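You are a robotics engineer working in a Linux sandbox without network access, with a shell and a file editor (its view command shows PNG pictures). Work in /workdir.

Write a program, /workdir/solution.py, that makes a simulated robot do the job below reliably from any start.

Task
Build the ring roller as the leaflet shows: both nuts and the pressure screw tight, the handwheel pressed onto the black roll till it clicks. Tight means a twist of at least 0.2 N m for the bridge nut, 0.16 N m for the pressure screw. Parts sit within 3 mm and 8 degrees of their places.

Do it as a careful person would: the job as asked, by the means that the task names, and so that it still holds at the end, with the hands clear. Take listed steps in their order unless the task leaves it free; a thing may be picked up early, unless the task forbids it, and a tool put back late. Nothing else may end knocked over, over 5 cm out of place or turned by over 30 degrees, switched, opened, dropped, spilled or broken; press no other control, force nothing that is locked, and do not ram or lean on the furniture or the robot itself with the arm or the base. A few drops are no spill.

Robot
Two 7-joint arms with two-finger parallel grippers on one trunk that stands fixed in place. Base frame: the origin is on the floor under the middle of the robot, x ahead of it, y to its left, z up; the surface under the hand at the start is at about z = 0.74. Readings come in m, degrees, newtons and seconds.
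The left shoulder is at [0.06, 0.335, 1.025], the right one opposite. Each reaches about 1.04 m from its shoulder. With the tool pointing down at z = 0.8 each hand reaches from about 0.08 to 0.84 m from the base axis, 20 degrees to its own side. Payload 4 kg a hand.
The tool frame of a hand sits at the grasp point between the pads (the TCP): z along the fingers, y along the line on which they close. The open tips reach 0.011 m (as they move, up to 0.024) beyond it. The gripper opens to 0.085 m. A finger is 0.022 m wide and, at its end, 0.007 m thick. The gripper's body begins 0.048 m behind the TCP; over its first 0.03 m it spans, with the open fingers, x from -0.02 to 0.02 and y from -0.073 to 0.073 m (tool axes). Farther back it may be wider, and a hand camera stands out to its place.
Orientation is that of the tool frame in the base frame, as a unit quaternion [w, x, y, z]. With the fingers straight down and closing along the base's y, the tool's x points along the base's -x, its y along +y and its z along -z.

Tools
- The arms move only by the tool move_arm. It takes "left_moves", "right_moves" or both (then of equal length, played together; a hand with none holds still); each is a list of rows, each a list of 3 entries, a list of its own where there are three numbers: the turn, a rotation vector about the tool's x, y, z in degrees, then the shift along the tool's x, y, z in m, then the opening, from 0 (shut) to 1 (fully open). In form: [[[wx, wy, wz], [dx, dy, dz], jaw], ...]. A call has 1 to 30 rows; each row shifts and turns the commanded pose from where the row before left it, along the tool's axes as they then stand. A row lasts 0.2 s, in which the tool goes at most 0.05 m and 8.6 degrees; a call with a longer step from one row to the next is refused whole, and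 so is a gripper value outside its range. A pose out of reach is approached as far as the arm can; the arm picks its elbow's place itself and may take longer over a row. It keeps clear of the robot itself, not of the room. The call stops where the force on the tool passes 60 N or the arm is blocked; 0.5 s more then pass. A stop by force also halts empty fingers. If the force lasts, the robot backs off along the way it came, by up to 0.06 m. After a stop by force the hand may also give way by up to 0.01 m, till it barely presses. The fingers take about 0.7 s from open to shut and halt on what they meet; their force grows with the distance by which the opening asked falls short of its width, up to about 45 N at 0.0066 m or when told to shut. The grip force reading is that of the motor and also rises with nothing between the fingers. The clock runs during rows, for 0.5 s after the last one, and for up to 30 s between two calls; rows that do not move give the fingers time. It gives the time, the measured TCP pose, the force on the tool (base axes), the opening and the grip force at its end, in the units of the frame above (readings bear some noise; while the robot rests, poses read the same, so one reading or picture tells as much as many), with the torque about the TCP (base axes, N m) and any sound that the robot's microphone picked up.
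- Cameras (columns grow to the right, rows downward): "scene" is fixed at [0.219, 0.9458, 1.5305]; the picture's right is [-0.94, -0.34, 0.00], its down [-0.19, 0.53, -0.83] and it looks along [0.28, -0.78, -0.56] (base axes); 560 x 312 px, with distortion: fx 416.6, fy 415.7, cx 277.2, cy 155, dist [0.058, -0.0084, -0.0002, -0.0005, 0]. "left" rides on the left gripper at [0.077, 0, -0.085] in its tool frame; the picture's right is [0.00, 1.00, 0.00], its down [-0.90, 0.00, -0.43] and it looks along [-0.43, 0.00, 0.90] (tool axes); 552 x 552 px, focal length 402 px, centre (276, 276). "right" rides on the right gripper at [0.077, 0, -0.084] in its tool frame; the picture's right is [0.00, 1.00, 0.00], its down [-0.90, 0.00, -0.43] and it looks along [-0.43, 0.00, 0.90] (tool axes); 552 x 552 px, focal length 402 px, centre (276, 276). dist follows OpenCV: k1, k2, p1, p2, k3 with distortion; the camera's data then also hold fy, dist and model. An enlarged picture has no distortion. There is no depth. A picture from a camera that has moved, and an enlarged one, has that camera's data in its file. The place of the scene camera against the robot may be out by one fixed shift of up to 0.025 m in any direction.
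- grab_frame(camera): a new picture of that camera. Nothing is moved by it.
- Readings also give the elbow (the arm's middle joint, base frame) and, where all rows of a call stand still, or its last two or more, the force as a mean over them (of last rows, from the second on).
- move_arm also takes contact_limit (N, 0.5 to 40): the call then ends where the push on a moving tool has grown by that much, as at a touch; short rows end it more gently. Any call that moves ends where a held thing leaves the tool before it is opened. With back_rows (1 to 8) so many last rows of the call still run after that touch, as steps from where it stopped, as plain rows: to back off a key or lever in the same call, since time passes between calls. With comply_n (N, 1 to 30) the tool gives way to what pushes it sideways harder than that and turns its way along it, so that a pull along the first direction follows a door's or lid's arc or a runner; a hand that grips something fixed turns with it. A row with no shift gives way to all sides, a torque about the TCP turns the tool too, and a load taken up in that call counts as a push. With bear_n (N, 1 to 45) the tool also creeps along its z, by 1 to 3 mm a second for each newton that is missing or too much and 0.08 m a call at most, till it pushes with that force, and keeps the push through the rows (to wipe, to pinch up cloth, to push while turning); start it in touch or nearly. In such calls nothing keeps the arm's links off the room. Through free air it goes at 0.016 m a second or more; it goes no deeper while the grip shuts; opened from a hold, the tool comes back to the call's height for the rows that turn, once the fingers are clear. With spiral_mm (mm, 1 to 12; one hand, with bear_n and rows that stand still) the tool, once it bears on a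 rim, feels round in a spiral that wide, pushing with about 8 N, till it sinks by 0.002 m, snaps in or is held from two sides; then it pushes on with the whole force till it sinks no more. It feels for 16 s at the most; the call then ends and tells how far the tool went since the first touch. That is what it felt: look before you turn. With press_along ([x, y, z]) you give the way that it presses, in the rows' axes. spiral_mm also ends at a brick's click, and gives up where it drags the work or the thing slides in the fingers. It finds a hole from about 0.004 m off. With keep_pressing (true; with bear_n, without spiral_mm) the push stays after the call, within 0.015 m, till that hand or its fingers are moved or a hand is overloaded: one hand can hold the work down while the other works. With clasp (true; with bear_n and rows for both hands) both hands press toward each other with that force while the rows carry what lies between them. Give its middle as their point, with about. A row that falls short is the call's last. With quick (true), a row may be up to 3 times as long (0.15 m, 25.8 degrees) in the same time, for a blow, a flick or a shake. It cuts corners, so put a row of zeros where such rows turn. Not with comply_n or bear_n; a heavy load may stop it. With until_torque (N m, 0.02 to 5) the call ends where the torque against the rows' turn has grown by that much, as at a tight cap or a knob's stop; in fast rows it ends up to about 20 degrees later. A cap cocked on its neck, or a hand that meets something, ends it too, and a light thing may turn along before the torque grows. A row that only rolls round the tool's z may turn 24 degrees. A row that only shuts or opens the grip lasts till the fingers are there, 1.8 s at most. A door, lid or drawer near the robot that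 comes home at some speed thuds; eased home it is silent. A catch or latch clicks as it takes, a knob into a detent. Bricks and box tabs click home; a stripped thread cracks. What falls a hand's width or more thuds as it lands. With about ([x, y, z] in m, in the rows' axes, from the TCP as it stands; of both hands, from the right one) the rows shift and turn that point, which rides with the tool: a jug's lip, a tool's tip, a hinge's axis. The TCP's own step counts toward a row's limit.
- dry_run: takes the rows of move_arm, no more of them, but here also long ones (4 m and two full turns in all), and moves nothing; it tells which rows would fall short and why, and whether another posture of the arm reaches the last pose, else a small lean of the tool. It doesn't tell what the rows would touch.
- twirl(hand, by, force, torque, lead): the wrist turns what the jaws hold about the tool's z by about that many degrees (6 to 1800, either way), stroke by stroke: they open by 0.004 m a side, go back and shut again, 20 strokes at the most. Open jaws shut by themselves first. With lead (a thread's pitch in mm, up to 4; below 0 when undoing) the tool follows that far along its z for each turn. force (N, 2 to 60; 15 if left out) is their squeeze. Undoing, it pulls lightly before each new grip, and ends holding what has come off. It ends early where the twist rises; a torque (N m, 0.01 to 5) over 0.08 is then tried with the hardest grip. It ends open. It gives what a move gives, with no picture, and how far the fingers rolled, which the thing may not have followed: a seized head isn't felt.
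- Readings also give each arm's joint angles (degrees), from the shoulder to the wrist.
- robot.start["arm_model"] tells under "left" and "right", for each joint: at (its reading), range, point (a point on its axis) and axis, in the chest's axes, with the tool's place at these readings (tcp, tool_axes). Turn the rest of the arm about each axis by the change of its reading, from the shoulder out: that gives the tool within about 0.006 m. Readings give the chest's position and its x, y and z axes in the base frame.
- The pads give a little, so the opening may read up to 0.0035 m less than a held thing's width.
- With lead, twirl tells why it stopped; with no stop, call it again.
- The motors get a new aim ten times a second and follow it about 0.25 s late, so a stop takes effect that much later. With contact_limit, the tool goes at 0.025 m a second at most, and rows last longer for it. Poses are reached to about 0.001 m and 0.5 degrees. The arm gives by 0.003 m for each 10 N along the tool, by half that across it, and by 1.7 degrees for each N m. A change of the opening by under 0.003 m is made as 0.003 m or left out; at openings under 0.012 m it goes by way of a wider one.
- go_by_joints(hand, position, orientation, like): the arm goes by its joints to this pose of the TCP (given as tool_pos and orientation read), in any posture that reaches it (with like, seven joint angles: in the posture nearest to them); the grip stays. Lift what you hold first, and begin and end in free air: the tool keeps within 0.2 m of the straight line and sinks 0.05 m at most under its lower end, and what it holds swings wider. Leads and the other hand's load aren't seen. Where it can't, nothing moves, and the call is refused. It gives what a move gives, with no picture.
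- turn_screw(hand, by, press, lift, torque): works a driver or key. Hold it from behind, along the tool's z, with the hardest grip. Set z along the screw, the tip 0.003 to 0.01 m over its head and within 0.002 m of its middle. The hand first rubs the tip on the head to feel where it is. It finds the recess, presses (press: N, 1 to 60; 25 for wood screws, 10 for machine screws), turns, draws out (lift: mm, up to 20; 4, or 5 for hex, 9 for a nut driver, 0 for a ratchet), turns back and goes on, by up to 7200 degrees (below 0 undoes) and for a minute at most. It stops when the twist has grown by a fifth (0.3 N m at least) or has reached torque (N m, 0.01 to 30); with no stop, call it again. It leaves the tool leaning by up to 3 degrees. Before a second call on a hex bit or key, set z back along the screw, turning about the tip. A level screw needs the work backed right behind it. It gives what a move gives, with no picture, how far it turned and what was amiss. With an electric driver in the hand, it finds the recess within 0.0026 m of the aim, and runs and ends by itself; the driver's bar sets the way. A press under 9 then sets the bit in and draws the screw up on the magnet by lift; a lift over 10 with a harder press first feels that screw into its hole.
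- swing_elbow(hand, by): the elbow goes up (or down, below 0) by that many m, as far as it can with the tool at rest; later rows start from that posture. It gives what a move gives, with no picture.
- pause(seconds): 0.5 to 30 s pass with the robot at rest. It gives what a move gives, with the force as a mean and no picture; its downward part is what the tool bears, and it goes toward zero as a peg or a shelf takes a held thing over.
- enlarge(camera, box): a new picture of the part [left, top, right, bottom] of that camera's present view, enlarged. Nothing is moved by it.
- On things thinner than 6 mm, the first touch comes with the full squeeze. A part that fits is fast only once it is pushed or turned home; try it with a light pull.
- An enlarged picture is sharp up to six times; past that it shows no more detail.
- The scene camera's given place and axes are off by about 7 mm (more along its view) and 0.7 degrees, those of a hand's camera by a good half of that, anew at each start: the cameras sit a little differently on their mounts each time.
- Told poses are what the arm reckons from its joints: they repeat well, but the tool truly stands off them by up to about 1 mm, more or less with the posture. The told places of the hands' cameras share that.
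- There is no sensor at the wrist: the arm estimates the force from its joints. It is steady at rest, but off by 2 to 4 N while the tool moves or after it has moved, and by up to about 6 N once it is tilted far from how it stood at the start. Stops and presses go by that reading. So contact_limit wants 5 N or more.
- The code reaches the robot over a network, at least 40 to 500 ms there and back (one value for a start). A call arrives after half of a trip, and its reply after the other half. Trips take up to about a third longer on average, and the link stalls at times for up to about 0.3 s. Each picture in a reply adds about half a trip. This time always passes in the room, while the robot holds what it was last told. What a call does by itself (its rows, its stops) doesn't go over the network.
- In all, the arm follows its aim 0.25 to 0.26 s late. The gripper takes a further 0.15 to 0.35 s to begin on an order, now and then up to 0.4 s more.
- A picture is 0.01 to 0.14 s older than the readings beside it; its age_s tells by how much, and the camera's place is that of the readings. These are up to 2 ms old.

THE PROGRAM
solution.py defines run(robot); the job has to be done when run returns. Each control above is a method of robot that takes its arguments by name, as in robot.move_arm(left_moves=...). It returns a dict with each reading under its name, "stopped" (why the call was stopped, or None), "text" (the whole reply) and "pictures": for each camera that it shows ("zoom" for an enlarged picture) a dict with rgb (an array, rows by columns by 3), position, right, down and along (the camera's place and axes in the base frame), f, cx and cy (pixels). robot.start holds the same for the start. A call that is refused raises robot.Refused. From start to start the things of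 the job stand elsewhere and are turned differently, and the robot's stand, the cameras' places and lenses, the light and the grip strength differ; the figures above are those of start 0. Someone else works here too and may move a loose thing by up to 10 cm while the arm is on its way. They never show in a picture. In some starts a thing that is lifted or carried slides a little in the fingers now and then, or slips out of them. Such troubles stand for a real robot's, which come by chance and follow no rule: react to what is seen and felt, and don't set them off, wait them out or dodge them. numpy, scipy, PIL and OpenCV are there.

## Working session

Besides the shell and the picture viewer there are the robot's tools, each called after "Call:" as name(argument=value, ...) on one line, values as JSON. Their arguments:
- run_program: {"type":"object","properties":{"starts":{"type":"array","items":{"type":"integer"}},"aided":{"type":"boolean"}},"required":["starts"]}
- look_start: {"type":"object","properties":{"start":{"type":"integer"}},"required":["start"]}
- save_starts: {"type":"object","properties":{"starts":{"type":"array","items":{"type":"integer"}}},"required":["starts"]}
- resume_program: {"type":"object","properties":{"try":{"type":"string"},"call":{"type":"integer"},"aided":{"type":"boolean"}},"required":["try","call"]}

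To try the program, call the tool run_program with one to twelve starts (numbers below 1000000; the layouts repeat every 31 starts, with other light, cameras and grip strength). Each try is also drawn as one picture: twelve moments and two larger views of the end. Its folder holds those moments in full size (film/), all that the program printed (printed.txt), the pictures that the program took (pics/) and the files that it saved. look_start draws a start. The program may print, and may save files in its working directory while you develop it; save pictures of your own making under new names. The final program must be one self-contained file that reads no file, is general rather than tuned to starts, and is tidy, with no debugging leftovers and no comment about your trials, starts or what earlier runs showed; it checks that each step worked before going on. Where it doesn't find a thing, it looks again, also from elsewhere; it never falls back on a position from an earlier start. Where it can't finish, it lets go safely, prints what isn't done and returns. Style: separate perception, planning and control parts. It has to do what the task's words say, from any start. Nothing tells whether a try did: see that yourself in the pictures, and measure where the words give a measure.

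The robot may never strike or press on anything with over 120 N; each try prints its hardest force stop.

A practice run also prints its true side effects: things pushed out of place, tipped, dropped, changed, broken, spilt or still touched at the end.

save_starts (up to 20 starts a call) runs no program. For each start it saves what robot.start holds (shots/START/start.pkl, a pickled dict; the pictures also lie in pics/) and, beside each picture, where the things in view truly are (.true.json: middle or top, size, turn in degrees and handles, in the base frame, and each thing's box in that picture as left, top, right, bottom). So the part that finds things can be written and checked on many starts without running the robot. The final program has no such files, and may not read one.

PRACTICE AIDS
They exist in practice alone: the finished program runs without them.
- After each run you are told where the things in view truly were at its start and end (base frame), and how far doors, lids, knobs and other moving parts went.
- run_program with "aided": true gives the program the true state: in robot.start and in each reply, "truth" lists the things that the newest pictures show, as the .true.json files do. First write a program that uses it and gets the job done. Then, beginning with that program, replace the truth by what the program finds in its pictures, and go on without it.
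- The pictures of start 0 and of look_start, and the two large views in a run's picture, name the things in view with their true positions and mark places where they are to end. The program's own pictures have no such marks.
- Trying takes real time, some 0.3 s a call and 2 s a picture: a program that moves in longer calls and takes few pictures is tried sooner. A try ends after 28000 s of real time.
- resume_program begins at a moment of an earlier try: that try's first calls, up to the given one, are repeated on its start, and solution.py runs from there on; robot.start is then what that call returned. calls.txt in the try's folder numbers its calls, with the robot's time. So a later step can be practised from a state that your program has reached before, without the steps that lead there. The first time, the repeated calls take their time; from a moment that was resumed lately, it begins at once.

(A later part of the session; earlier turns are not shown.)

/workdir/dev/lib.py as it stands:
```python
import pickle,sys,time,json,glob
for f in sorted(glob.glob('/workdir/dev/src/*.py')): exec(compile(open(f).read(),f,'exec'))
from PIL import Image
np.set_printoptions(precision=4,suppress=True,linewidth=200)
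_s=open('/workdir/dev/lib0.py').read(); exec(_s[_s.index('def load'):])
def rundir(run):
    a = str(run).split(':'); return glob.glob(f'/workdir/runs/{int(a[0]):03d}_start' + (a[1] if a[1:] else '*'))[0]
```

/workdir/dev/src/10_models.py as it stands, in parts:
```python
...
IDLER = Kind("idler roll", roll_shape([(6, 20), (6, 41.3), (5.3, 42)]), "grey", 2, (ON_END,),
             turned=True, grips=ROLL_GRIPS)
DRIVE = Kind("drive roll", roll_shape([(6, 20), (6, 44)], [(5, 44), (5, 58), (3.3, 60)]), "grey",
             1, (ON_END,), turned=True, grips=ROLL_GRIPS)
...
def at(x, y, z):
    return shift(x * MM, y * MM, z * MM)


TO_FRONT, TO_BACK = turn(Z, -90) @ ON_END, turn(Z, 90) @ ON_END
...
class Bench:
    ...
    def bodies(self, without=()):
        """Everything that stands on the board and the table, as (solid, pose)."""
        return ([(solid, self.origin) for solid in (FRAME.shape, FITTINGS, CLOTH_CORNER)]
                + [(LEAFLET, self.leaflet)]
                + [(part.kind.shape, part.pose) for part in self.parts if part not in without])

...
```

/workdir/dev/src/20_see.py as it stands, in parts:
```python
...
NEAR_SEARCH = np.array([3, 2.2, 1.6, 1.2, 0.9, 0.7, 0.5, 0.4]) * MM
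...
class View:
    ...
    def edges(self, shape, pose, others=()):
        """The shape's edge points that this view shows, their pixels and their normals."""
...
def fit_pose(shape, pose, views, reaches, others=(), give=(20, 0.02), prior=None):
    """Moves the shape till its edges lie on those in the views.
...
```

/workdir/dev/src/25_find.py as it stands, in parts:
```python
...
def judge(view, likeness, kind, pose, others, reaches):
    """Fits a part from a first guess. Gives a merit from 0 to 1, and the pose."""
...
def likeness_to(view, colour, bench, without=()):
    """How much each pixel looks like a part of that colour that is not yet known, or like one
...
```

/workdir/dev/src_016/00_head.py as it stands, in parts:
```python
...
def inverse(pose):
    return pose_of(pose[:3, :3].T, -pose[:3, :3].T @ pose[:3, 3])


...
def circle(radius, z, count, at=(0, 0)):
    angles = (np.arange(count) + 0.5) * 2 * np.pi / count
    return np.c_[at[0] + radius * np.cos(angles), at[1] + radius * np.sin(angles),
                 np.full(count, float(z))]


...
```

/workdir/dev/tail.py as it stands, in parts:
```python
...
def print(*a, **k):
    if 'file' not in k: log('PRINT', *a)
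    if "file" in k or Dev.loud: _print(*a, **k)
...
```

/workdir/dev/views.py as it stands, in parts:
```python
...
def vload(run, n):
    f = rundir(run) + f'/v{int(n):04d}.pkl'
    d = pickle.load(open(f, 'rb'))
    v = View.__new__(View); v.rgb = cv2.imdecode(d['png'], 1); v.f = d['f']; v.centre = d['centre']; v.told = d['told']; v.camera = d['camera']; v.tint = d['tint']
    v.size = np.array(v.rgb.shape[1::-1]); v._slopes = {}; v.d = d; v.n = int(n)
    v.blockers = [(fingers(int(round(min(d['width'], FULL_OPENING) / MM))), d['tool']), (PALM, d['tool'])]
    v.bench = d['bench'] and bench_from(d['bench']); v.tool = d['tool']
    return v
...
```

```bash
cd /workdir && for s in 6 14 16 24 3 9; do echo == $s; grep -E "recognise.*(roll|screw)|locate v.*roll" runs/017_start$s/log.txt | sed -E 's/ +/ /g' | cut -c1-220 | head -12; done
```

```text
== 6
[37 78s] recognise v37 0.79 screw stand [195.21 -94.68 0. ] z[0. 0. 1.] x[-1. 0. 0.] | truth pressure screw d[ 8.41 52.76 1.08] tilt 0/75 (0.3s)
[38 78s] recognise v38 0.45 drive roll [276.06 60.33 24.56] z[0. 1. 0.] x[-0. 0. -1.] | truth idler roll d[ 8.5 -0.93 0.64] tilt 90/90 (1.9s)
[39 78s] recognise v39 0.44 idler roll [196.02 60.27 24.76] z[-0. -1. -0.] x[ 0. 0. -1.] | truth idler roll d[-0.64 -0.88 0.84] tilt 90/90 (3.3s)
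[40 78s] recognise v40 0.40 pressure screw [ 252.9 -130.75 4.33] z[-0.17 0.95 0.26] x[-0.05 0.25 -0.97] | truth pressure screw d[-0.5 -0.16 -0.21] tilt 75/75 (3.8s)
[43 88s] recognise v43 0.57 drive roll [355.23 60.64 24.4 ] z[-0. -1. 0.] x[-0. -0. -1.] | truth drive roll d[-1.1 -0.09 0.48] tilt 90/90 (7.7s)
[56 109s] recognise v56 0.53 drive roll [355.5 61.3 23.78] z[-0. -1. -0.] x[-0. 0. -1.] | truth drive roll d[-0.44 -0.34 -0.14] tilt 90/90 (9.3s)
[59 114s] recognise v59 0.51 drive roll [355.23 61.02 24.65] z[-0. -1. 0.] x[ 0. -0. -1.] | truth drive roll d[-0.72 -0.07 0.73] tilt 90/90 (3.7s)
[62 119s] recognise v62 0.58 drive roll [354.91 61.05 24.5 ] z[-0. -1. 0.] x[-0. -0. -1.] | truth drive roll d[-0.69 0.24 0.58] tilt 90/90 (2.5s)
[65 124s] recognise v65 0.51 idler roll [355.51 60.74 24.15] z[-0. -1. 0.] x[-0. -0. -1.] | truth drive roll d[ 8. -0.37 0.23] tilt 90/90 (2.5s)
[139 310s] recognise v139 0.46 idler roll [195.66 60.8 24.54] z[ 0. 1. -0.] x[-0. -0. -1.] | truth idler roll d[-0.12 -0.52 0.62] tilt 90/90 (1.1s)
[139 310s] locate v139 0.46 idler roll moved [ 0.52 0.36 -0.22] 0.0d | truth idler roll d[-0.12 -0.52 0.62] tilt 90/90 (1.2s)
[152 338s] recognise v152 0.21 idler roll [355.41 53.6 23.08] z[-0. 1. 0.] x[ 0. 0. -1.] | truth drive roll d[ 0.86 -0.28 -0.84] tilt 90/90 (0.8s)
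== 14
[33 76s] recognise v33 0.41 idler roll [195.33 59.39 25.36] z[-0. 1. -0.] x[ 0. -0. -1.] | truth idler roll d[-1.16 -1.12 1.49] tilt 90/90 (5.7s)
[38 94s] recognise v38 0.80 screw stand [195.08 -94.11 0.01] z[0. 0. 1.] x[-1. -0. 0.] | truth screw stand d[ 0.23 -0.1 0.14] tilt 0/0 (0.4s)
[39 94s] recognise v39 0.25 pressure screw [356.59 1.63 16.4 ] z[0.04 1. 0. ] x[-0. 0. -1.] | truth drive roll d[-15.11 -16.63 -7.47] tilt 90/90 (1.7s)
[42 100s] recognise v42 0.46 idler roll [355.47 60.22 24.22] z[-0. 1. -0.] x[-0. -0. -1.] | truth drive roll d[6. 4.97 0.35] tilt 90/90 (6.0s)
[43 100s] recognise v43 0.49 idler roll [275.27 59.98 24.82] z[ 0. -1. -0.] x[ 0. 0. -1.] | truth idler roll d[-1.03 -0.86 0.96] tilt 90/90 (3.8s)
[44 100s] recognise v44 0.42 pressure screw [258.12 202.04 -9.22] z[0.63 0.73 0.26] x[ 0.17 0.19 -0.97] | truth pressure screw d[ 2.04 0.82 -3.71] tilt 75/75 (1.7s)
[52 110s] recognise v52 0.10 screw stand [-368.06 -157.74 -8.05] z[0. 0. 1.] x[ 0.01 1. -0. ] | truth bridge nut d[ 13.25 -57.48 -5.91] tilt 0/0 (1.4s)
[63 137s] recognise v63 0.43 screw stand [-370.75 -150.89 19.87] z[-0. -0.94 0.35] x[0.5 0.3 0.81] | truth bridge nut d[ 7.45 -58.95 13.53] tilt 70/0 (1.4s)
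[64 137s] recognise v64 0.01 drive roll [-530.98 -7.53 8.77] z[-0.98 -0.21 -0. ] x[-0. 0. -1.] | truth bridge nut d[ 11.64 169.42 -2.1 ] tilt 90/0 (3.7s)
[69 150s] recognise v69 0.43 idler roll [274.45 60.17 25. ] z[-0. 1. -0.] x[ 0. -0. -1.] | truth idler roll d[-1.42 -0.12 1.14] tilt 90/90 (2.0s)
[72 155s] recognise v72 0.47 idler roll [274.94 60.56 25.41] z[ 0. 1. -0.] x[ 0. -0. -1.] | truth idler roll d[-0.81 -0.23 1.54] tilt 90/90 (2.2s)
[78 168s] recognise v78 0.52 screw stand [108.14 -0.14 77.69] z[-0.01 1. -0.02] x[-0.52 -0.03 -0.86] | truth idler roll d[-93.69 33.86 53.5 ] tilt 91/90 (6.3s)
== 16
[32 64s] recognise v32 0.26 screw stand [-74.97 245.18 30.27] z[-0.23 -0.58 -0.78] x[ 0.08 -0.81 0.58] | truth pressure yoke d[ 136.52 -116.75 6.15] tilt 142/0 (7.7s)
[36 77s] recognise v36 0.47 drive roll [275.87 59.72 24.78] z[0. 1. 0.] x[ 0. 0. -1.] | truth idler roll d[ 9.56 -0. 0.84] tilt 90/90 (5.9s)
[37 77s] recognise v37 0.76 screw stand [195.16 -95.27 0. ] z[-0. 0. 1.] x[ 0. -1. 0.] | truth screw stand d[ 0.55 -0.39 0.05] tilt 0/0 (1.1s)
[38 77s] recognise v38 0.44 idler roll [195.93 59.69 24.71] z[0. 1. 0.] x[ 0. 0. -1.] | truth idler roll d[ 0.22 -0.83 0.76] tilt 90/90 (9.3s)
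[41 86s] recognise v41 0.54 drive roll [356.02 59.65 24.57] z[-0. -1. 0.] x[-0. -0. -1.] | truth drive roll d[-0.13 -0.15 0.62] tilt 90/90 (2.0s)
[42 86s] recognise v42 0.60 pressure screw [467.27 111.87 -10.29] z[-0.71 -0.52 0.47] x[-0.37 -0.29 -0.88] | truth pressure screw d[ 0.14 -0.88 -3.82] tilt 62/62 (1.7s)
[43 86s] recognise v43 0.09 drive roll [148.82 243.16 8.77] z[ 0.33 -0.94 0. ] x[-0. -0. -1.] | truth idler roll d[171.85 54.89 -15.18] tilt 90/90 (3.4s)
[58 115s] recognise v58 0.51 drive roll [355.51 60.35 23.07] z[-0. -1. -0.] x[ 0. 0. -1.] | truth drive roll d[ 0.54 0.42 -0.88] tilt 90/90 (6.6s)
[61 120s] recognise v61 0.51 drive roll [356.14 59.84 24.6 ] z[-0. -1. -0.] x[ 0. 0. -1.] | truth drive roll d[ 0.07 -0.23 0.65] tilt 90/90 (2.0s)
[64 126s] recognise v64 0.54 drive roll [355.51 59.4 24.61] z[-0. -1. 0.] x[-0. -0. -1.] | truth drive roll d[-0.41 0.34 0.67] tilt 90/90 (2.1s)
[68 137s] recognise v68 0.16 screw stand [ 31.79 238.18 19.01] z[0.14 0.99 0.08] x[-0.85 0.08 0.51] | truth idler roll d[180.29 173.87 -3.89] tilt 85/90 (1.4s)
[71 142s] recognise v71 0.21 pressure screw [200.89 217.41 26.29] z[-0.23 -0.89 -0.38] x[ 0.15 0.35 -0.92] | truth idler roll d[132.03 9.7 -8.49] tilt 112/90 (1.8s)
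== 24
[36 77s] recognise v36 0.58 idler roll [355.73 60.74 24.4 ] z[0. 1. 0.] x[ 0. 0. -1.] | truth drive roll d[ 8.04 -1.64 0.53] tilt 90/90 (8.9s)
[37 77s] recognise v37 0.51 idler roll [275.43 60.71 25.17] z[0. 1. 0.] x[-0. 0. -1.] | truth idler roll d[-0.14 -0.82 1.29] tilt 90/90 (6.8s)
[38 77s] recognise v38 0.81 screw stand [194.71 -94.46 0. ] z[0. 0. 1.] x[-0. -1. 0.] | truth idler roll d[-154.47 17.5 -10.87] tilt 0/90 (2.1s)
[39 77s] recognise v39 0.51 idler roll [195.42 60.75 24.89] z[ 0. 1. -0.] x[-0. -0. -1.] | truth idler roll d[-0.28 -0.3 1.02] tilt 90/90 (10.7s)
[44 91s] recognise v44 0.47 pressure screw [411.69 -96.3 5.87] z[ 0.77 0.63 -0.03] x[-0.02 -0.02 -1. ] | truth pressure screw d[ 0.35 -1.81 -2.81] tilt 92/92 (4.6s)
[52 101s] recognise v52 0.28 screw stand [-239.93 210.27 25.43] z[ 0.93 0.15 -0.33] x[0.02 0.89 0.45] | truth bearing block d[ 78.87 -76.35 11.28] tilt 109/0 (2.5s)
[65 125s] recognise v65 0.51 idler roll [195.62 60.52 25.25] z[0. 1. 0.] x[ 0. 0. -1.] | truth idler roll d[-0.53 -0.48 1.38] tilt 90/90 (2.9s)
[68 131s] recognise v68 0.41 screw stand [-213.05 209.01 27.14] z[-0.72 0.32 -0.61] x[-0.02 -0.9 -0.44] | truth bearing block d[ 79.25 -81.76 9.33] tilt 128/0 (1.6s)
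[71 136s] recognise v71 0.41 idler roll [195.25 59.9 25.51] z[-0. 1. 0.] x[-0. 0. -1.] | truth idler roll d[-1.11 -0.04 1.63] tilt 90/90 (7.8s)
[79 152s] recognise v79 0.11 screw stand [-134.89 213.24 -12.79] z[0.06 0.12 0.99] x[-1. -0. 0.06] | truth bearing block d[ 71.21 -169.72 -9.79] tilt 8/0 (2.1s)
[84 162s] recognise v84 0.63 idler roll [194.9 60.31 25.06] z[-0. -1. 0.] x[ 0. -0. -1.] | truth idler roll d[-0.67 0.26 1.18] tilt 90/90 (1.9s)
[87 167s] recognise v87 0.42 idler roll [275.68 60.34 25. ] z[-0. 1. 0.] x[-0. 0. -1.] | truth idler roll d[-0.54 -1.03 1.12] tilt 90/90 (2.4s)
== 3
[31 72s] recognise v31 0.45 drive roll [355.79 59.99 24.41] z[-0. -1. -0.] x[-0. 0. -1.] | truth drive roll d[2.13 1.6 0.44] tilt 90/90 (8.2s)
[32 72s] recognise v32 0.41 idler roll [275.46 59.62 25.5 ] z[ 0. -1. -0.] x[ 0. 0. -1.] | truth idler roll d[1.71 1.44 1.53] tilt 90/90 (8.2s)
[33 72s] recognise v33 0.86 screw stand [192.17 -97.37 -1.74] z[0.1 0.07 0.99] x[-1. 0. 0.1] | truth screw stand d[-0.19 2.46 -1.81] tilt 7/0 (0.4s)
[34 72s] recognise v34 0.43 idler roll [195.57 59.64 25.64] z[-0. -1. -0.] x[ 0. 0. -1.] | truth idler roll d[1.68 1.82 1.67] tilt 90/90 (4.6s)
[35 72s] recognise v35 0.41 screw stand [-14.75 -31.78 30.66] z[ 0. -1. 0.03] x[ 0.5 -0.02 -0.86] | truth bearing block d[ 68.49 -21.49 21.04] tilt 88/0 (22.8s)
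[36 72s] recognise v36 0.65 pressure screw [244.12 180.44 -8.76] z[ 0.17 -0.87 0.46] x[ 0.06 -0.46 -0.89] | truth pressure screw d[ 4.05 2.11 -2.59] tilt 63/62 (4.1s)
[105 270s] recognise v105 0.43 idler roll [276.89 59.76 24.38] z[ 0. -1. 0.] x[ 0. -0. -1.] | truth idler roll d[1.69 0. 0.41] tilt 90/90 (1.0s)
[105 270s] locate v105 0.43 idler roll moved [-0.02 -1.44 -1.12] 0.0d | truth idler roll d[1.69 0. 0.41] tilt 90/90 (1.1s)
[116 299s] recognise v116 0.42 idler roll [196.75 60.08 24.46] z[-0. 1. -0.] x[ 0. -0. -1.] | truth idler roll d[1.98 0.6 0.5 ] tilt 90/90 (1.3s)
[116 299s] locate v116 0.42 idler roll moved [ 0.3 -1.22 -1.17] 0.1d | truth idler roll d[1.98 0.6 0.5 ] tilt 90/90 (1.5s)
[176 458s] recognise v176 0.55 drive roll [357.06 59. 23.82] z[ 0. -1. 0.] x[-0. -0. -1.] | truth drive roll d[ 1. 0.43 -0.15] tilt 90/90 (1.1s)
[176 458s] locate v176 0.55 drive roll moved [-1.13 -1.15 -0.6 ] 0.1d | truth drive roll d[ 1. 0.43 -0.16] tilt 90/90 (1.2s)
== 9
[38 90s] recognise v38 0.89 screw stand [194.55 -95.24 0. ] z[ 0. -0. 1.] x[0. 1. 0.] | truth screw stand d[-1.34 0.71 0.19] tilt 0/0 (0.8s)
[39 90s] recognise v39 0.42 idler roll [275.31 59.72 25.6 ] z[-0. -1. -0.] x[ 0. 0. -1.] | truth idler roll d[-1.09 -0.53 1.79] tilt 90/90 (3.4s)
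[40 90s] recognise v40 0.43 idler roll [195.4 59.82 25.41] z[-0. -1. -0.] x[ 0. 0. -1.] | truth idler roll d[-0.29 0.37 1.6 ] tilt 90/90 (8.5s)
[41 90s] recognise v41 0.14 screw stand [ -0.98 -62.44 21.64] z[-0. 1. 0.04] x[-1. -0. 0.02] | truth bearing block d[ 84.27 -41.03 12.4 ] tilt 87/0 (29.3s)
[42 90s] recognise v42 0.08 pressure screw [-104.14 -19.47 4.34] z[ 0.97 -0.01 0.26] x[ 0.26 -0.03 -0.97] | truth bearing block d[112.86 35.06 1.9 ] tilt 75/0 (21.6s)
[45 117s] recognise v45 0.57 drive roll [355.04 59.98 24.36] z[-0. -1. 0.] x[-0. -0. -1.] | truth drive roll d[-0.54 0.62 0.55] tilt 90/90 (2.6s)
[48 123s] recognise v48 0.56 pressure screw [404.44 -66.1 2.17] z[0.35 0.9 0.28] x[ 0.11 0.26 -0.96] | truth pressure screw d[ 0.88 -0.17 -1.75] tilt 74/75 (2.4s)
[101 250s] recognise v101 0.42 idler roll [195.17 60.55 25.25] z[-0. -1. 0.] x[-0. -0. -1.] | truth idler roll d[-0.56 0.62 1.43] tilt 90/90 (1.0s)
[101 250s] locate v101 0.42 idler roll moved [ 0.73 0.25 -0.16] 0.0d | truth idler roll d[-0.56 0.62 1.43] tilt 90/90 (1.1s)
[120 290s] recognise v120 0.41 idler roll [275.29 60.59 25.51] z[ 0. 1. -0.] x[-0. -0. -1.] | truth idler roll d[-0.22 0.51 1.7 ] tilt 90/90 (1.0s)
[120 290s] locate v120 0.41 idler roll moved [ 0.87 0.04 -0.09] 0.0d | truth idler roll d[-0.22 0.51 1.7 ] tilt 90/90 (1.1s)
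[165 404s] recognise v165 0.57 drive roll [355.17 60.32 24.75] z[-0. -1. 0.] x[-0. -0. -1.] | truth drive roll d[-0.2 0.49 0.94] tilt 90/90 (1.2s)
```

```bash
cd /workdir && cat dev/src/20_see.py; cat dev/views.py dev/off.py
```

```text
# ======================================================================================
# Perception
# ======================================================================================

WIDE_SEARCH = np.array([12, 9, 6, 4, 3, 2, 1.4, 1, 0.7, 0.5]) * MM
NEAR_SEARCH = np.array([3, 2.2, 1.6, 1.2, 0.9, 0.7, 0.5, 0.4]) * MM
CERTAIN, SURE, FAIR, LIKELY = 0.72, 0.6, 0.45, 0.35


class View:
    """A picture with its camera's pose (x right, y down, z along the view)."""

    def __init__(self, picture):
        self.rgb = np.ascontiguousarray(picture["rgb"])
        self.f, self.centre = picture["f"], np.array([picture["cx"], picture["cy"]]) - 0.5
        axes = np.array([picture["right"], picture["down"], picture["along"]], float).T
        self.told = pose_of(Rotation.from_matrix(axes).as_matrix(), picture["position"])
        self.camera = self.told
        self.size = np.array(self.rgb.shape[1::-1])
        self.blockers = []
        self.tint = np.zeros(2)
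        self._slopes = {}

    @property
    def eye(self):
        return self.camera[:3, 3]

    def pixels(self, local):
        return self.f * local[..., :2] / np.maximum(local[..., 2:], 1e-3) + self.centre

    def project(self, points):
        return self.pixels(apply(inverse(self.camera), points))

    def shows(self, pixels, margin=3):
        return ((pixels > margin) & (pixels < self.size - 1 - margin)).all(-1)

    def ray(self, pixels):
        flat = (np.asarray(pixels, float) - self.centre) / self.f
        return np.concatenate([flat, np.ones_like(flat[..., :1])], -1) @ self.camera[:3, :3].T

    def at_height(self, pixels, z):
        ray = self.ray(pixels)
        return self.eye + ray * (z - self.eye[2]) / np.minimum(ray[..., 2:], -1e-3)

    def scale(self, point):
        """Pixels to the metre at a point."""
        return self.f / max(apply(inverse(self.camera), point)[2], 0.02)

    def slopes(self, blur):
        """The picture's colour gradients in x and y, in units of a just clear edge."""
        if blur not in self._slopes:
            tones = np.log(cv2.GaussianBlur(self.rgb.astype(np.float32), (0, 0), blur) + 12)
            tones += 1.0 * (tones - tones.mean(2, keepdims=True))
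            slopes = [cv2.Sobel(tones, cv2.CV_32F, dx, 1 - dx, scale=blur / 8) for dx in (1, 0)]
            grain = float(np.median(np.linalg.norm(slopes[0][::3, ::3], axis=2)))
            self._slopes[blur] = [slope / (0.02 + 2 * grain) for slope in slopes]
        return self._slopes[blur]

    def silhouette(self, solid, pose, step=1, corner=(0, 0), size=None):
        """The solid's mask, in the picture shrunk by step, or in a window of that."""
        mask = np.zeros(tuple(self.size // step if size is None else size)[::-1], np.uint8)
        local = apply(inverse(self.camera) @ pose, np.vstack(solid.pieces))
        if local[:, 2].max() > 0.01:
            corners = np.clip((self.pixels(local) + 0.5) / step - 0.5 - corner, -3e4, 3e4)
            for piece in np.split((corners * 8).astype(np.int32), solid.cuts):
                cv2.fillConvexPoly(mask, cv2.convexHull(piece), 1, shift=3)
        return mask > 0

    def covered(self, bodies=(), margin=3):
        """The mask of what the blockers and further bodies cover."""
        mask = np.zeros(self.size[::-1], bool)
        for solid, pose in list(self.blockers) + list(bodies):
            mask |= self.silhouette(solid, pose)
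        return cv2.dilate(mask.astype(np.uint8), np.ones((2 * margin + 1,) * 2)) > 0

    def ground(self, origin):
        """For each pixel, the x and y that it shows at the level of the origin, in its axes."""
        pixels = np.dstack(np.meshgrid(*(np.arange(count) for count in self.size)))
        return apply(inverse(origin), self.at_height(pixels, origin[2, 3]))[..., :2]

    def edges(self, shape, pose, others=()):
        """The shape's edge points that this view shows, their pixels and their normals."""
        points, along = shape.outline(apply(inverse(pose), self.eye))
        world = apply(pose, points)
        pixels = self.project(world)
        run = self.project(apply(pose, points + 1e-4 * along)) - pixels
        keep = self.shows(pixels) & (np.linalg.norm(run, axis=1) > 2e-5 * self.scale(pose[:3, 3]))
        for solid, place in list(self.blockers) + list(others):
            back = inverse(place)
            seen, eye = apply(back, world[keep]), apply(back, self.eye)
            if len(seen) and near_sight(solid, seen, eye):
                keep[keep] = ~solid.hides(seen, eye)
        return points[keep], pixels[keep], unit(run[keep]) @ np.array([[0, 1.0], [-1, 0]])

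    def match(self, pixels, normals, reach):
        """For each edge point, the offset along its normal to the likeliest edge in the
        picture, and how clear that edge is (0 to 1)."""
        if not len(pixels):
            return np.zeros(0), np.zeros(0)
        blur = 1.0 if reach < 7 else 2.0 if reach < 20 else 4.0
        step = 0.6 * blur
        offsets = step * np.arange(-int(reach / step) - 1, int(reach / step) + 2)
        spots = (pixels[:, None] + offsets[None, :, None] * normals[:, None]).astype(np.float32)
        gx, gy = (cv2.remap(s, spots, None, cv2.INTER_LINEAR) for s in self.slopes(blur))
        nx, ny = normals[:, 0, None, None], normals[:, 1, None, None]
        across = np.linalg.norm(gx * nx + gy * ny, axis=2)
        aslant = np.linalg.norm(gy * nx - gx * ny, axis=2)
        before, middle, after = across[:, :-2], across[:, 1:-1], across[:, 2:]
        power = np.maximum(middle - 1.5 * aslant[:, 1:-1], 0) ** 2
        clear = power / (power + 1) * ((middle >= before) & (middle > after))
        fine = offsets[1:-1] + step * np.clip(
            0.5 * (before - after) / np.minimum(before - 2 * middle + after, -1e-6), -0.5, 0.5)
        best = np.argmax(clear * (1 + 0.1 * np.log1p(power)) * np.exp(-(fine / reach) ** 2), 1)
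        rows = np.arange(len(pixels))
        return fine[rows, best], clear[rows, best]


def near_sight(solid, points, eye):
    """Whether the solid's bounding ball comes near the sight lines to the points."""
    lines = points - eye
    share = np.clip(lines @ (solid.middle - eye) / np.sum(lines ** 2, 1), 0, 1)
    return np.linalg.norm(eye + share[:, None] * lines - solid.middle, axis=1).min() < solid.radius


def fit_pose(shape, pose, views, reaches, others=(), give=(20, 0.02), prior=None):
    """Moves the shape till its edges lie on those in the views.

    reaches are the search widths of the rounds. give is how far, in degrees and metres (one
    figure each, or one for each base axis), the pose is expected to be from the prior.
    Gives the pose and the share of its edges that were found.
    """
    prior = pose if prior is None else prior
    stiffness = 1 / np.r_[np.radians(give[0]) * np.ones(3), give[1] * np.ones(3)] ** 2
    for reach in reaches:
        pivot = apply(pose, shape.middle)
        rows, misses, weights, widths = [], [], [], []
        for view in views:
            points, pixels, normals = view.edges(shape, pose, others)
            scale = view.scale(pivot)
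            width = max(reach * scale, 1.8)
            offsets, clear = view.match(pixels, normals, width)
            world = apply(pose, points)
            local = apply(inverse(view.camera), world)
            slope = np.c_[normals, -np.sum(normals * local[:, :2], 1) / local[:, 2]]
            slope = (slope * view.f / local[:, 2:]) @ view.camera[:3, :3].T / scale
            rows.append(np.c_[np.cross(world - pivot, slope), slope])
            misses.append(offsets / scale)
            weights.append(clear)
            widths.append(np.full(len(clear), width / scale))
        rows, misses, weights, widths = (np.concatenate(a) for a in (rows, misses, weights, widths))
        off = np.r_[vector_of(pose @ inverse(prior)), pivot - apply(prior, shape.middle)]
        step = np.zeros(6)
        for spread in (0.7, 0.45, 0.3):
            trust = weights / (1 + ((misses - rows @ step) / (spread * widths)) ** 2) ** 2
            trust = trust / (1.5 * widths) ** 2
            step = np.linalg.solve((rows.T * trust) @ rows + np.diag(stiffness),
                                   (rows.T * trust) @ misses - stiffness * off)
        pose = shift(*(pivot + step[3:])) @ pose_of(rotation_of(step[:3]), (0, 0, 0)) \
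            @ shift(*-pivot) @ pose
    return pose, edge_score(shape, pose, views, others)


def edge_score(shape, pose, views, others=(), reach=0.5 * MM):
    """The share of the shape's edges that lie on edges in the views."""
    scores = []
    for view in views:
        _, pixels, normals = view.edges(shape, pose, others)
        width = max(reach * view.scale(apply(pose, shape.middle)), 1.5)
        offsets, clear = view.match(pixels, normals, width)
        scores.append(clear * np.exp(-(offsets / width) ** 2))
    scores = np.concatenate(scores)
    return float(scores.sum() / max(len(scores), 25))

# usage: views.py run n1 n2 ... : overlay of what the program believed
exec(open('/workdir/dev/lib.py').read())
KINDS = {k.name: k for k in LOOSE_KINDS + (FRAME,)}
SEATS = {s.name: s for s in LEAFLET_STEPS}
def bench_from(d):
    b = Bench(d['origin']); b.leaflet = d['leaflet']; b.parts = [Part(KINDS[k], p, s and SEATS.get(s)) for k, p, s in d['parts']]; return b
def vload(run, n):
    f = rundir(run) + f'/v{int(n):04d}.pkl'
    d = pickle.load(open(f, 'rb'))
    v = View.__new__(View); v.rgb = cv2.imdecode(d['png'], 1); v.f = d['f']; v.centre = d['centre']; v.told = d['told']; v.camera = d['camera']; v.tint = d['tint']
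    v.size = np.array(v.rgb.shape[1::-1]); v._slopes = {}; v.d = d; v.n = int(n)
    v.blockers = [(fingers(int(round(min(d['width'], FULL_OPENING) / MM))), d['tool']), (PALM, d['tool'])]
    v.bench = d['bench'] and bench_from(d['bench']); v.tool = d['tool']
    return v
def draw(v, bodies, colour=(0,255,255), im=None):
    im = v.rgb.copy() if im is None else im
    for k, (sh, po) in enumerate(bodies):
        if not isinstance(sh, Shape): continue
        if np.linalg.norm(po[:3,3]-v.eye) > .7: continue
        _, px, n = v.edges(sh, po, bodies[:k] + bodies[k+1:])
        for p in px: cv2.circle(im, tuple(np.round(p*8).astype(int)), 7, colour, -1, cv2.LINE_AA, 3)
    return im
if __name__ == '__main__':
    a = sys.argv[1:]; plain = a[0] == 'p'; a = a[plain:]
    ims = []
    for n in a[1:]:
        v = vload(a[0], n)
        im = v.rgb.copy() if plain else draw(v, v.bench.bodies())
        im = np.ascontiguousarray(im[::-1, ::-1]); cv2.putText(im, n, (3, 14), 0, .5, (255, 255, 0), 2); ims.append(im)
    sheet(ims, min(len(ims), 3), rot=False)
# offline: restore a checkpoint without robot
exec(open('/workdir/dev/lib.py').read())
_t = open('/workdir/dev/tail.py').read(); exec(_t[:_t.index('def wrap(')])
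class NoRobot:
    start = {}; Refused = KeyError
def ck(run, name):
    Dev.job = restore(NoRobot(), rundir(run) + f'/ck_{name}.pkl'); return Dev.job
```

```bash
cd /workdir && python3 dev/views.py p 17:6 38 39 43 65 17:14 33 42 78 63 17:24 36 37 17:3 35 32
```

```text
Traceback (most recent call last):
  File "/workdir/dev/views.py", line 27, in <module>
    v = vload(a[0], n)
  File "/workdir/dev/views.py", line 8, in vload
    f = rundir(run) + f'/v{int(n):04d}.pkl'
                           ~~~^^^
ValueError: invalid literal for int() with base 10: '17:14'
```

```bash
cd /workdir && cat dev/lib.py && python3 - <<'E'
s=open('dev/views.py').read()
s=s.replace("""    for n in a[1:]:
        v = vload(a[0], n)
""","""    for n in a:
        if ':' in n: run = n; continue
        v = vload(run, n)
""").replace("min(len(ims), 3)","min(len(ims), 3 if len(ims) < 10 else 4)")
open('dev/views.py','w').write(s)
E
python3 dev/views.py p 17:6 38 39 43 65 17:14 33 42 78 63 17:24 36 37 17:3 35 32
```

```text
import pickle,sys,time,json,glob
for f in sorted(glob.glob('/workdir/dev/src/*.py')): exec(compile(open(f).read(),f,'exec'))
from PIL import Image
np.set_printoptions(precision=4,suppress=True,linewidth=200)
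_s=open('/workdir/dev/lib0.py').read(); exec(_s[_s.index('def load'):])
def rundir(run):
    a = str(run).split(':'); return glob.glob(f'/workdir/runs/{int(a[0]):03d}_start' + (a[1] if a[1:] else '*'))[0]
```

View /workdir/dev/m1.png

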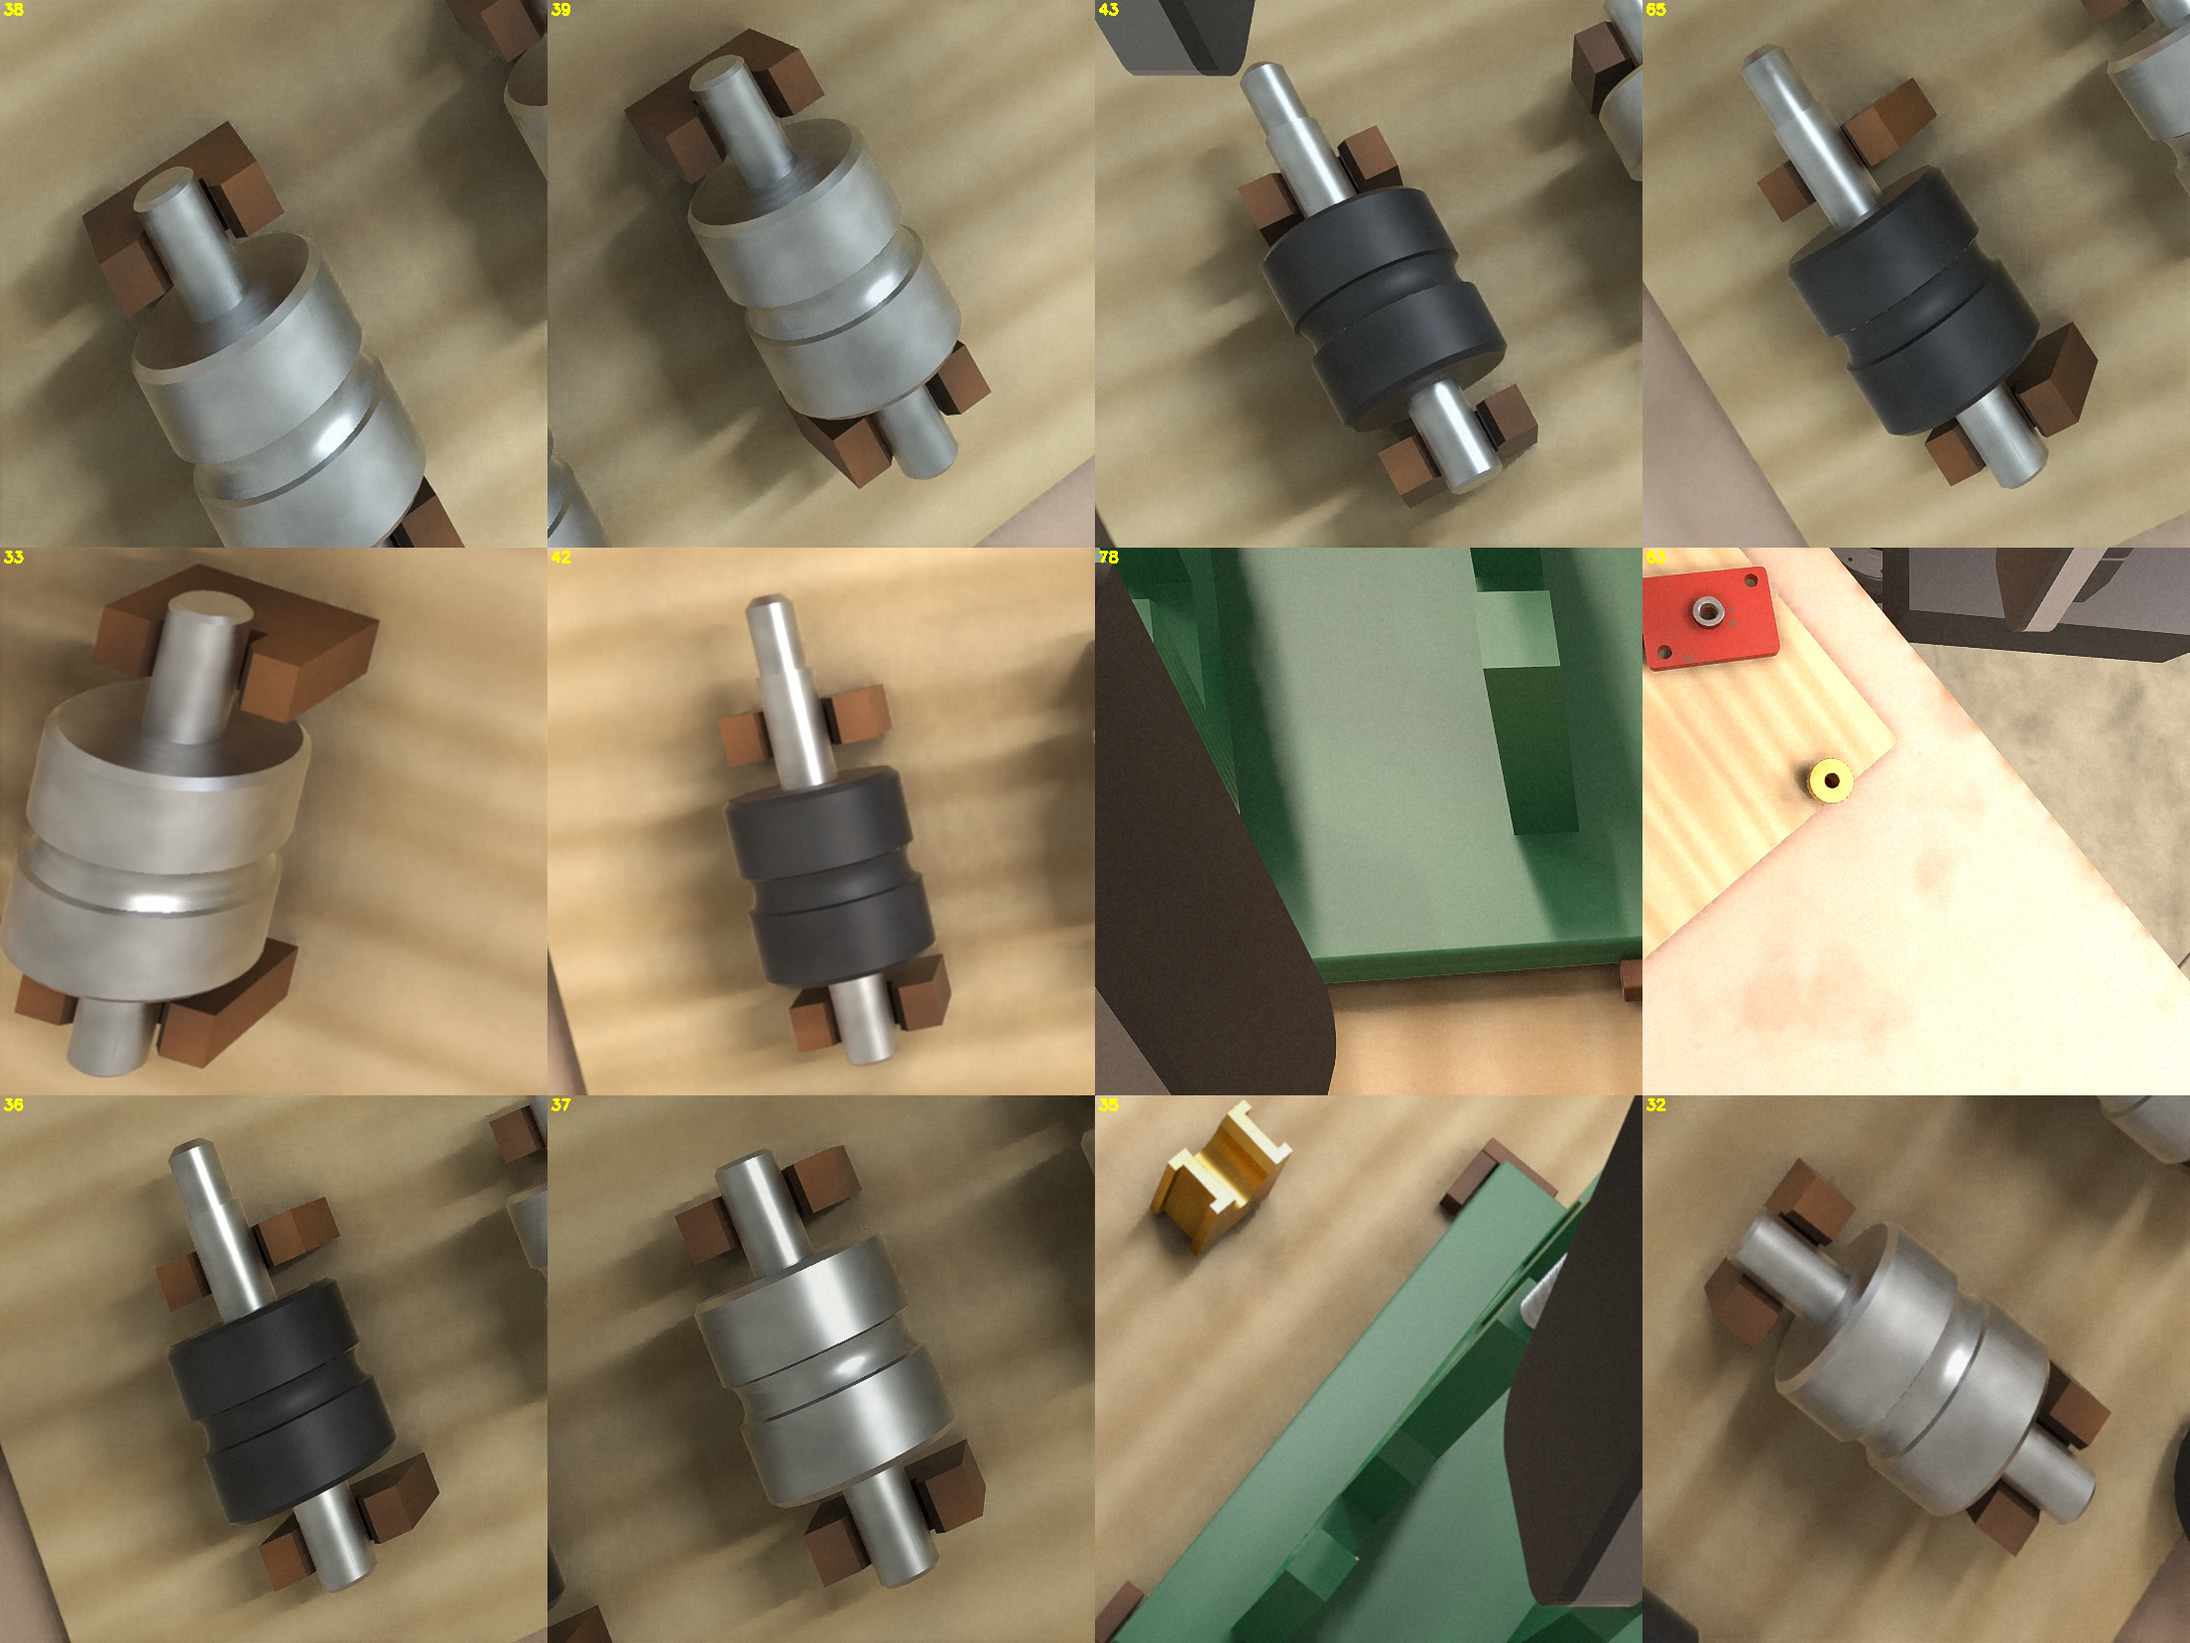

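```bash
cd /workdir && cat > dev/t20.py <<'E'
__name__='x'; exec(open('/workdir/dev/views.py').read())
ims=[]
for run,n,kind,x in [('17:6',39,IDLER,195),('17:6',65,DRIVE,355),('17:24',37,IDLER,275),('17:24',36,DRIVE,355)]:
    v=vload(run,n); b=v.bench; b.parts=[p for p in b.parts if p.kind not in (IDLER,DRIVE)]
    pose=b.origin@at(x,60,24)@TO_FRONT
    pose,score=fit_pose(kind.shape,pose,[v],NEAR_SEARCH,b.bodies())
    L=likeness_to(v,'grey',b)
    print(score, judge(v,L,kind,pose,b.bodies(),NEAR_SEARCH[-2:])[0], (inverse(b.origin)@pose)[:3,3]*1000)
    im=cv2.resize(v.rgb,None,fx=2,fy=2,interpolation=cv2.INTER_CUBIC)
    _,px,_=v.edges(kind.shape,pose,b.bodies())
    for p in px: cv2.circle(im,tuple(np.round((p*2+.5)*8).astype(int)),12,(255,0,0),-1,cv2.LINE_AA,3)
    ims.append(im[::-1,::-1][100:1050,100:1050])
Image.fromarray(np.vstack([np.hstack(ims[:2]),np.hstack(ims[2:])])).save('/workdir/dev/m1.png')
E
python3 dev/t20.py; sed -n '/^class Solid/,$p' dev/src/00_head.py
```

```text
0.6891328360216054 0.4408322608900143 [196.0156  60.2924  24.7403]
0.615864247272235 0.505381259938634 [355.4366  60.7049  24.2748]
0.673809976141187 0.5077131340712367 [275.4283  60.7136  25.1712]
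0.6461378223971018 0.5653788882874886 [355.6164  60.7178  24.6597]
class Solid:
    """A union of convex pieces, each given by its corners."""

    def __init__(self, pieces):
        self.pieces = [np.asarray(piece, float) for piece in pieces]
        self.faces = [self._faces(piece) for piece in self.pieces]
        self.planes = np.vstack(self.faces)
        self.first = np.cumsum([0] + [len(faces) for faces in self.faces[:-1]])
        self.cuts = np.cumsum([len(piece) for piece in self.pieces[:-1]], dtype=int)
        corners = np.vstack(self.pieces)
        self.corners = corners[ConvexHull(corners).vertices]
        self.middle = (corners.min(0) + corners.max(0)) / 2
        self.radius = float(np.linalg.norm(corners - self.middle, axis=1).max())

    @staticmethod
    def _faces(piece):
        planes = ConvexHull(piece).equations
        _, keep = np.unique(np.round(planes, 5) + 0.0, axis=0, return_index=True)
        return planes[keep]

    def gap(self, points):
        """A lower bound of each point's distance from the solid; negative inside."""
        heights = self.planes[:, :3] @ points.T + self.planes[:, 3:]
        return np.maximum.reduceat(heights, self.first).min(0)

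    def hides(self, points, eye, slack=0.12 * MM):
        """Which of the points the solid hides from the eye."""
        start = self.planes[:, :3] @ points.T + (self.planes[:, 3:] + slack)
        end = (self.planes[:, :3] @ eye + self.planes[:, 3] + slack)[:, None]
        crossing = start / np.where(np.abs(start - end) < 1e-12, 1e-12, start - end)
        enter = np.where(start > 0, np.where(end > 0, 2.0, crossing), 0.0)
        leave = np.where((start <= 0) & (end > 0), crossing, 1.0)
        return (np.maximum.reduceat(enter, self.first)
                < np.minimum.reduceat(leave, self.first)).any(0)


def box(x, y, z):
    return np.array(list(itertools.product(x, y, z)), float)


def prism(outline_xz, y):
    return np.array([(x, side, z) for x, z in outline_xz for side in y], float)


def circle(radius, z, count, at=(0, 0)):
    angles = (np.arange(count) + 0.5) * 2 * np.pi / count
    return np.c_[at[0] + radius * np.cos(angles), at[1] + radius * np.sin(angles),
                 np.full(count, float(z))]


def mirrored(pieces, *axes):
    """The pieces together with their mirror images across each of the given axes."""
    for axis in axes:
        pieces = pieces + [piece * (1 - 2 * np.eye(3)[axis]) for piece in pieces]
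    return pieces


class Shape(Solid):
    """A solid with the edges that a camera sees on it, drawn in millimetres.

    flats are convex pieces, drums are turned pieces ((x, y), [(radius, z), ...]) along z,
    and rims are further circles ((x, y), radius, z), such as the mouths of holes.
    """

    def __init__(self, flats=(), drums=(), rims=(), spacing=1.5):
        turned = [np.vstack([circle(r, z, 20, at) for r, z in profile]) for at, profile in drums]
        super().__init__([piece * MM for piece in list(flats) + turned])
        self.spacing = spacing * MM
        rims = list(rims) + [(at, r, z) for at, profile in drums for r, z in profile]
        edges = [self._creases(k) for k in range(len(flats))]
        for at, radius, z in rims:
            points = circle(radius, z, max(12, int(2 * np.pi * radius / spacing)), at)
            edges.append(np.c_[points * MM, unit(np.cross(Z, points - (*at, z)))])
        edges = np.vstack(edges)
        _, keep = np.unique(np.round(edges[:, :3] / (0.1 * MM)) + 0.0, axis=0, return_index=True)
        self.edges = edges[keep]
        self.flanks = np.array([
            (*at, r0 + share * (r1 - r0), z0 + share * (z1 - z0))
            for at, profile in drums for (r0, z0), (r1, z1) in zip(profile, profile[1:])
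            if abs(r1 - r0) < 0.01 for share in self._shares((z1 - z0) * MM)]).reshape(-1, 4) * MM

    def _shares(self, length):
        count = int(round(abs(length) / self.spacing))
        return (np.arange(count) + 0.5) / max(count, 1)

    def _creases(self, index):
        """Points and directions along those edges of a piece that are edges of the whole."""
        piece, faces = self.pieces[index], self.faces[index]
        touches = np.abs(faces[:, :3] @ piece.T + faces[:, 3:]) < 1e-7
        found = [np.zeros((0, 6))]
        ring = circle(0.1 * MM, 0, 24)
        for i, j in itertools.combinations(range(len(faces)), 2):
            ends = piece[touches[i] & touches[j]]
            if len(ends) < 2 or faces[i, :3] @ faces[j, :3] > 0.92:
                continue
            along = unit(ends[-1] - ends[0])
            points = ends[0] + np.outer(self._shares(np.linalg.norm(ends[-1] - ends[0])),
                                        ends[-1] - ends[0])
            around = ring[:, :1] * faces[i, :3] + ring[:, 1:2] * np.cross(along, faces[i, :3])
            inside = self.gap((points[:, None] + around).reshape(-1, 3)) < 1e-7
            filled = inside.reshape(len(points), len(ring)).sum(1)
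            points = points[(np.abs(filled - 12) > 2) & (filled < 23)]
            found.append(np.c_[points, np.tile(along, (len(points), 1))])
        return np.vstack(found)

    def outline(self, eye):
        """Points and directions of the edges and round flanks that are seen from the eye."""
        edges = [self.edges]
        if len(self.flanks):
            towards = eye[:2] - self.flanks[:, :2]
            ratio = self.flanks[:, 2] / np.maximum(np.linalg.norm(towards, axis=1), 1e-9)
            flanks, towards = self.flanks[ratio < 0.9], towards[ratio < 0.9]
            for side in (-1, 1):
                angle = np.arctan2(towards[:, 1], towards[:, 0]) + side * np.arccos(ratio[ratio < 0.9])
                edges.append(np.c_[flanks[:, 0] + flanks[:, 2] * np.cos(angle),
                                   flanks[:, 1] + flanks[:, 2] * np.sin(angle),
                                   flanks[:, 3], np.tile(Z, (len(flanks), 1))])
        edges = np.vstack(edges)
        edges = edges[~self.hides(edges[:, :3], eye)]
        return edges[:, :3], edges[:, 3:]
```

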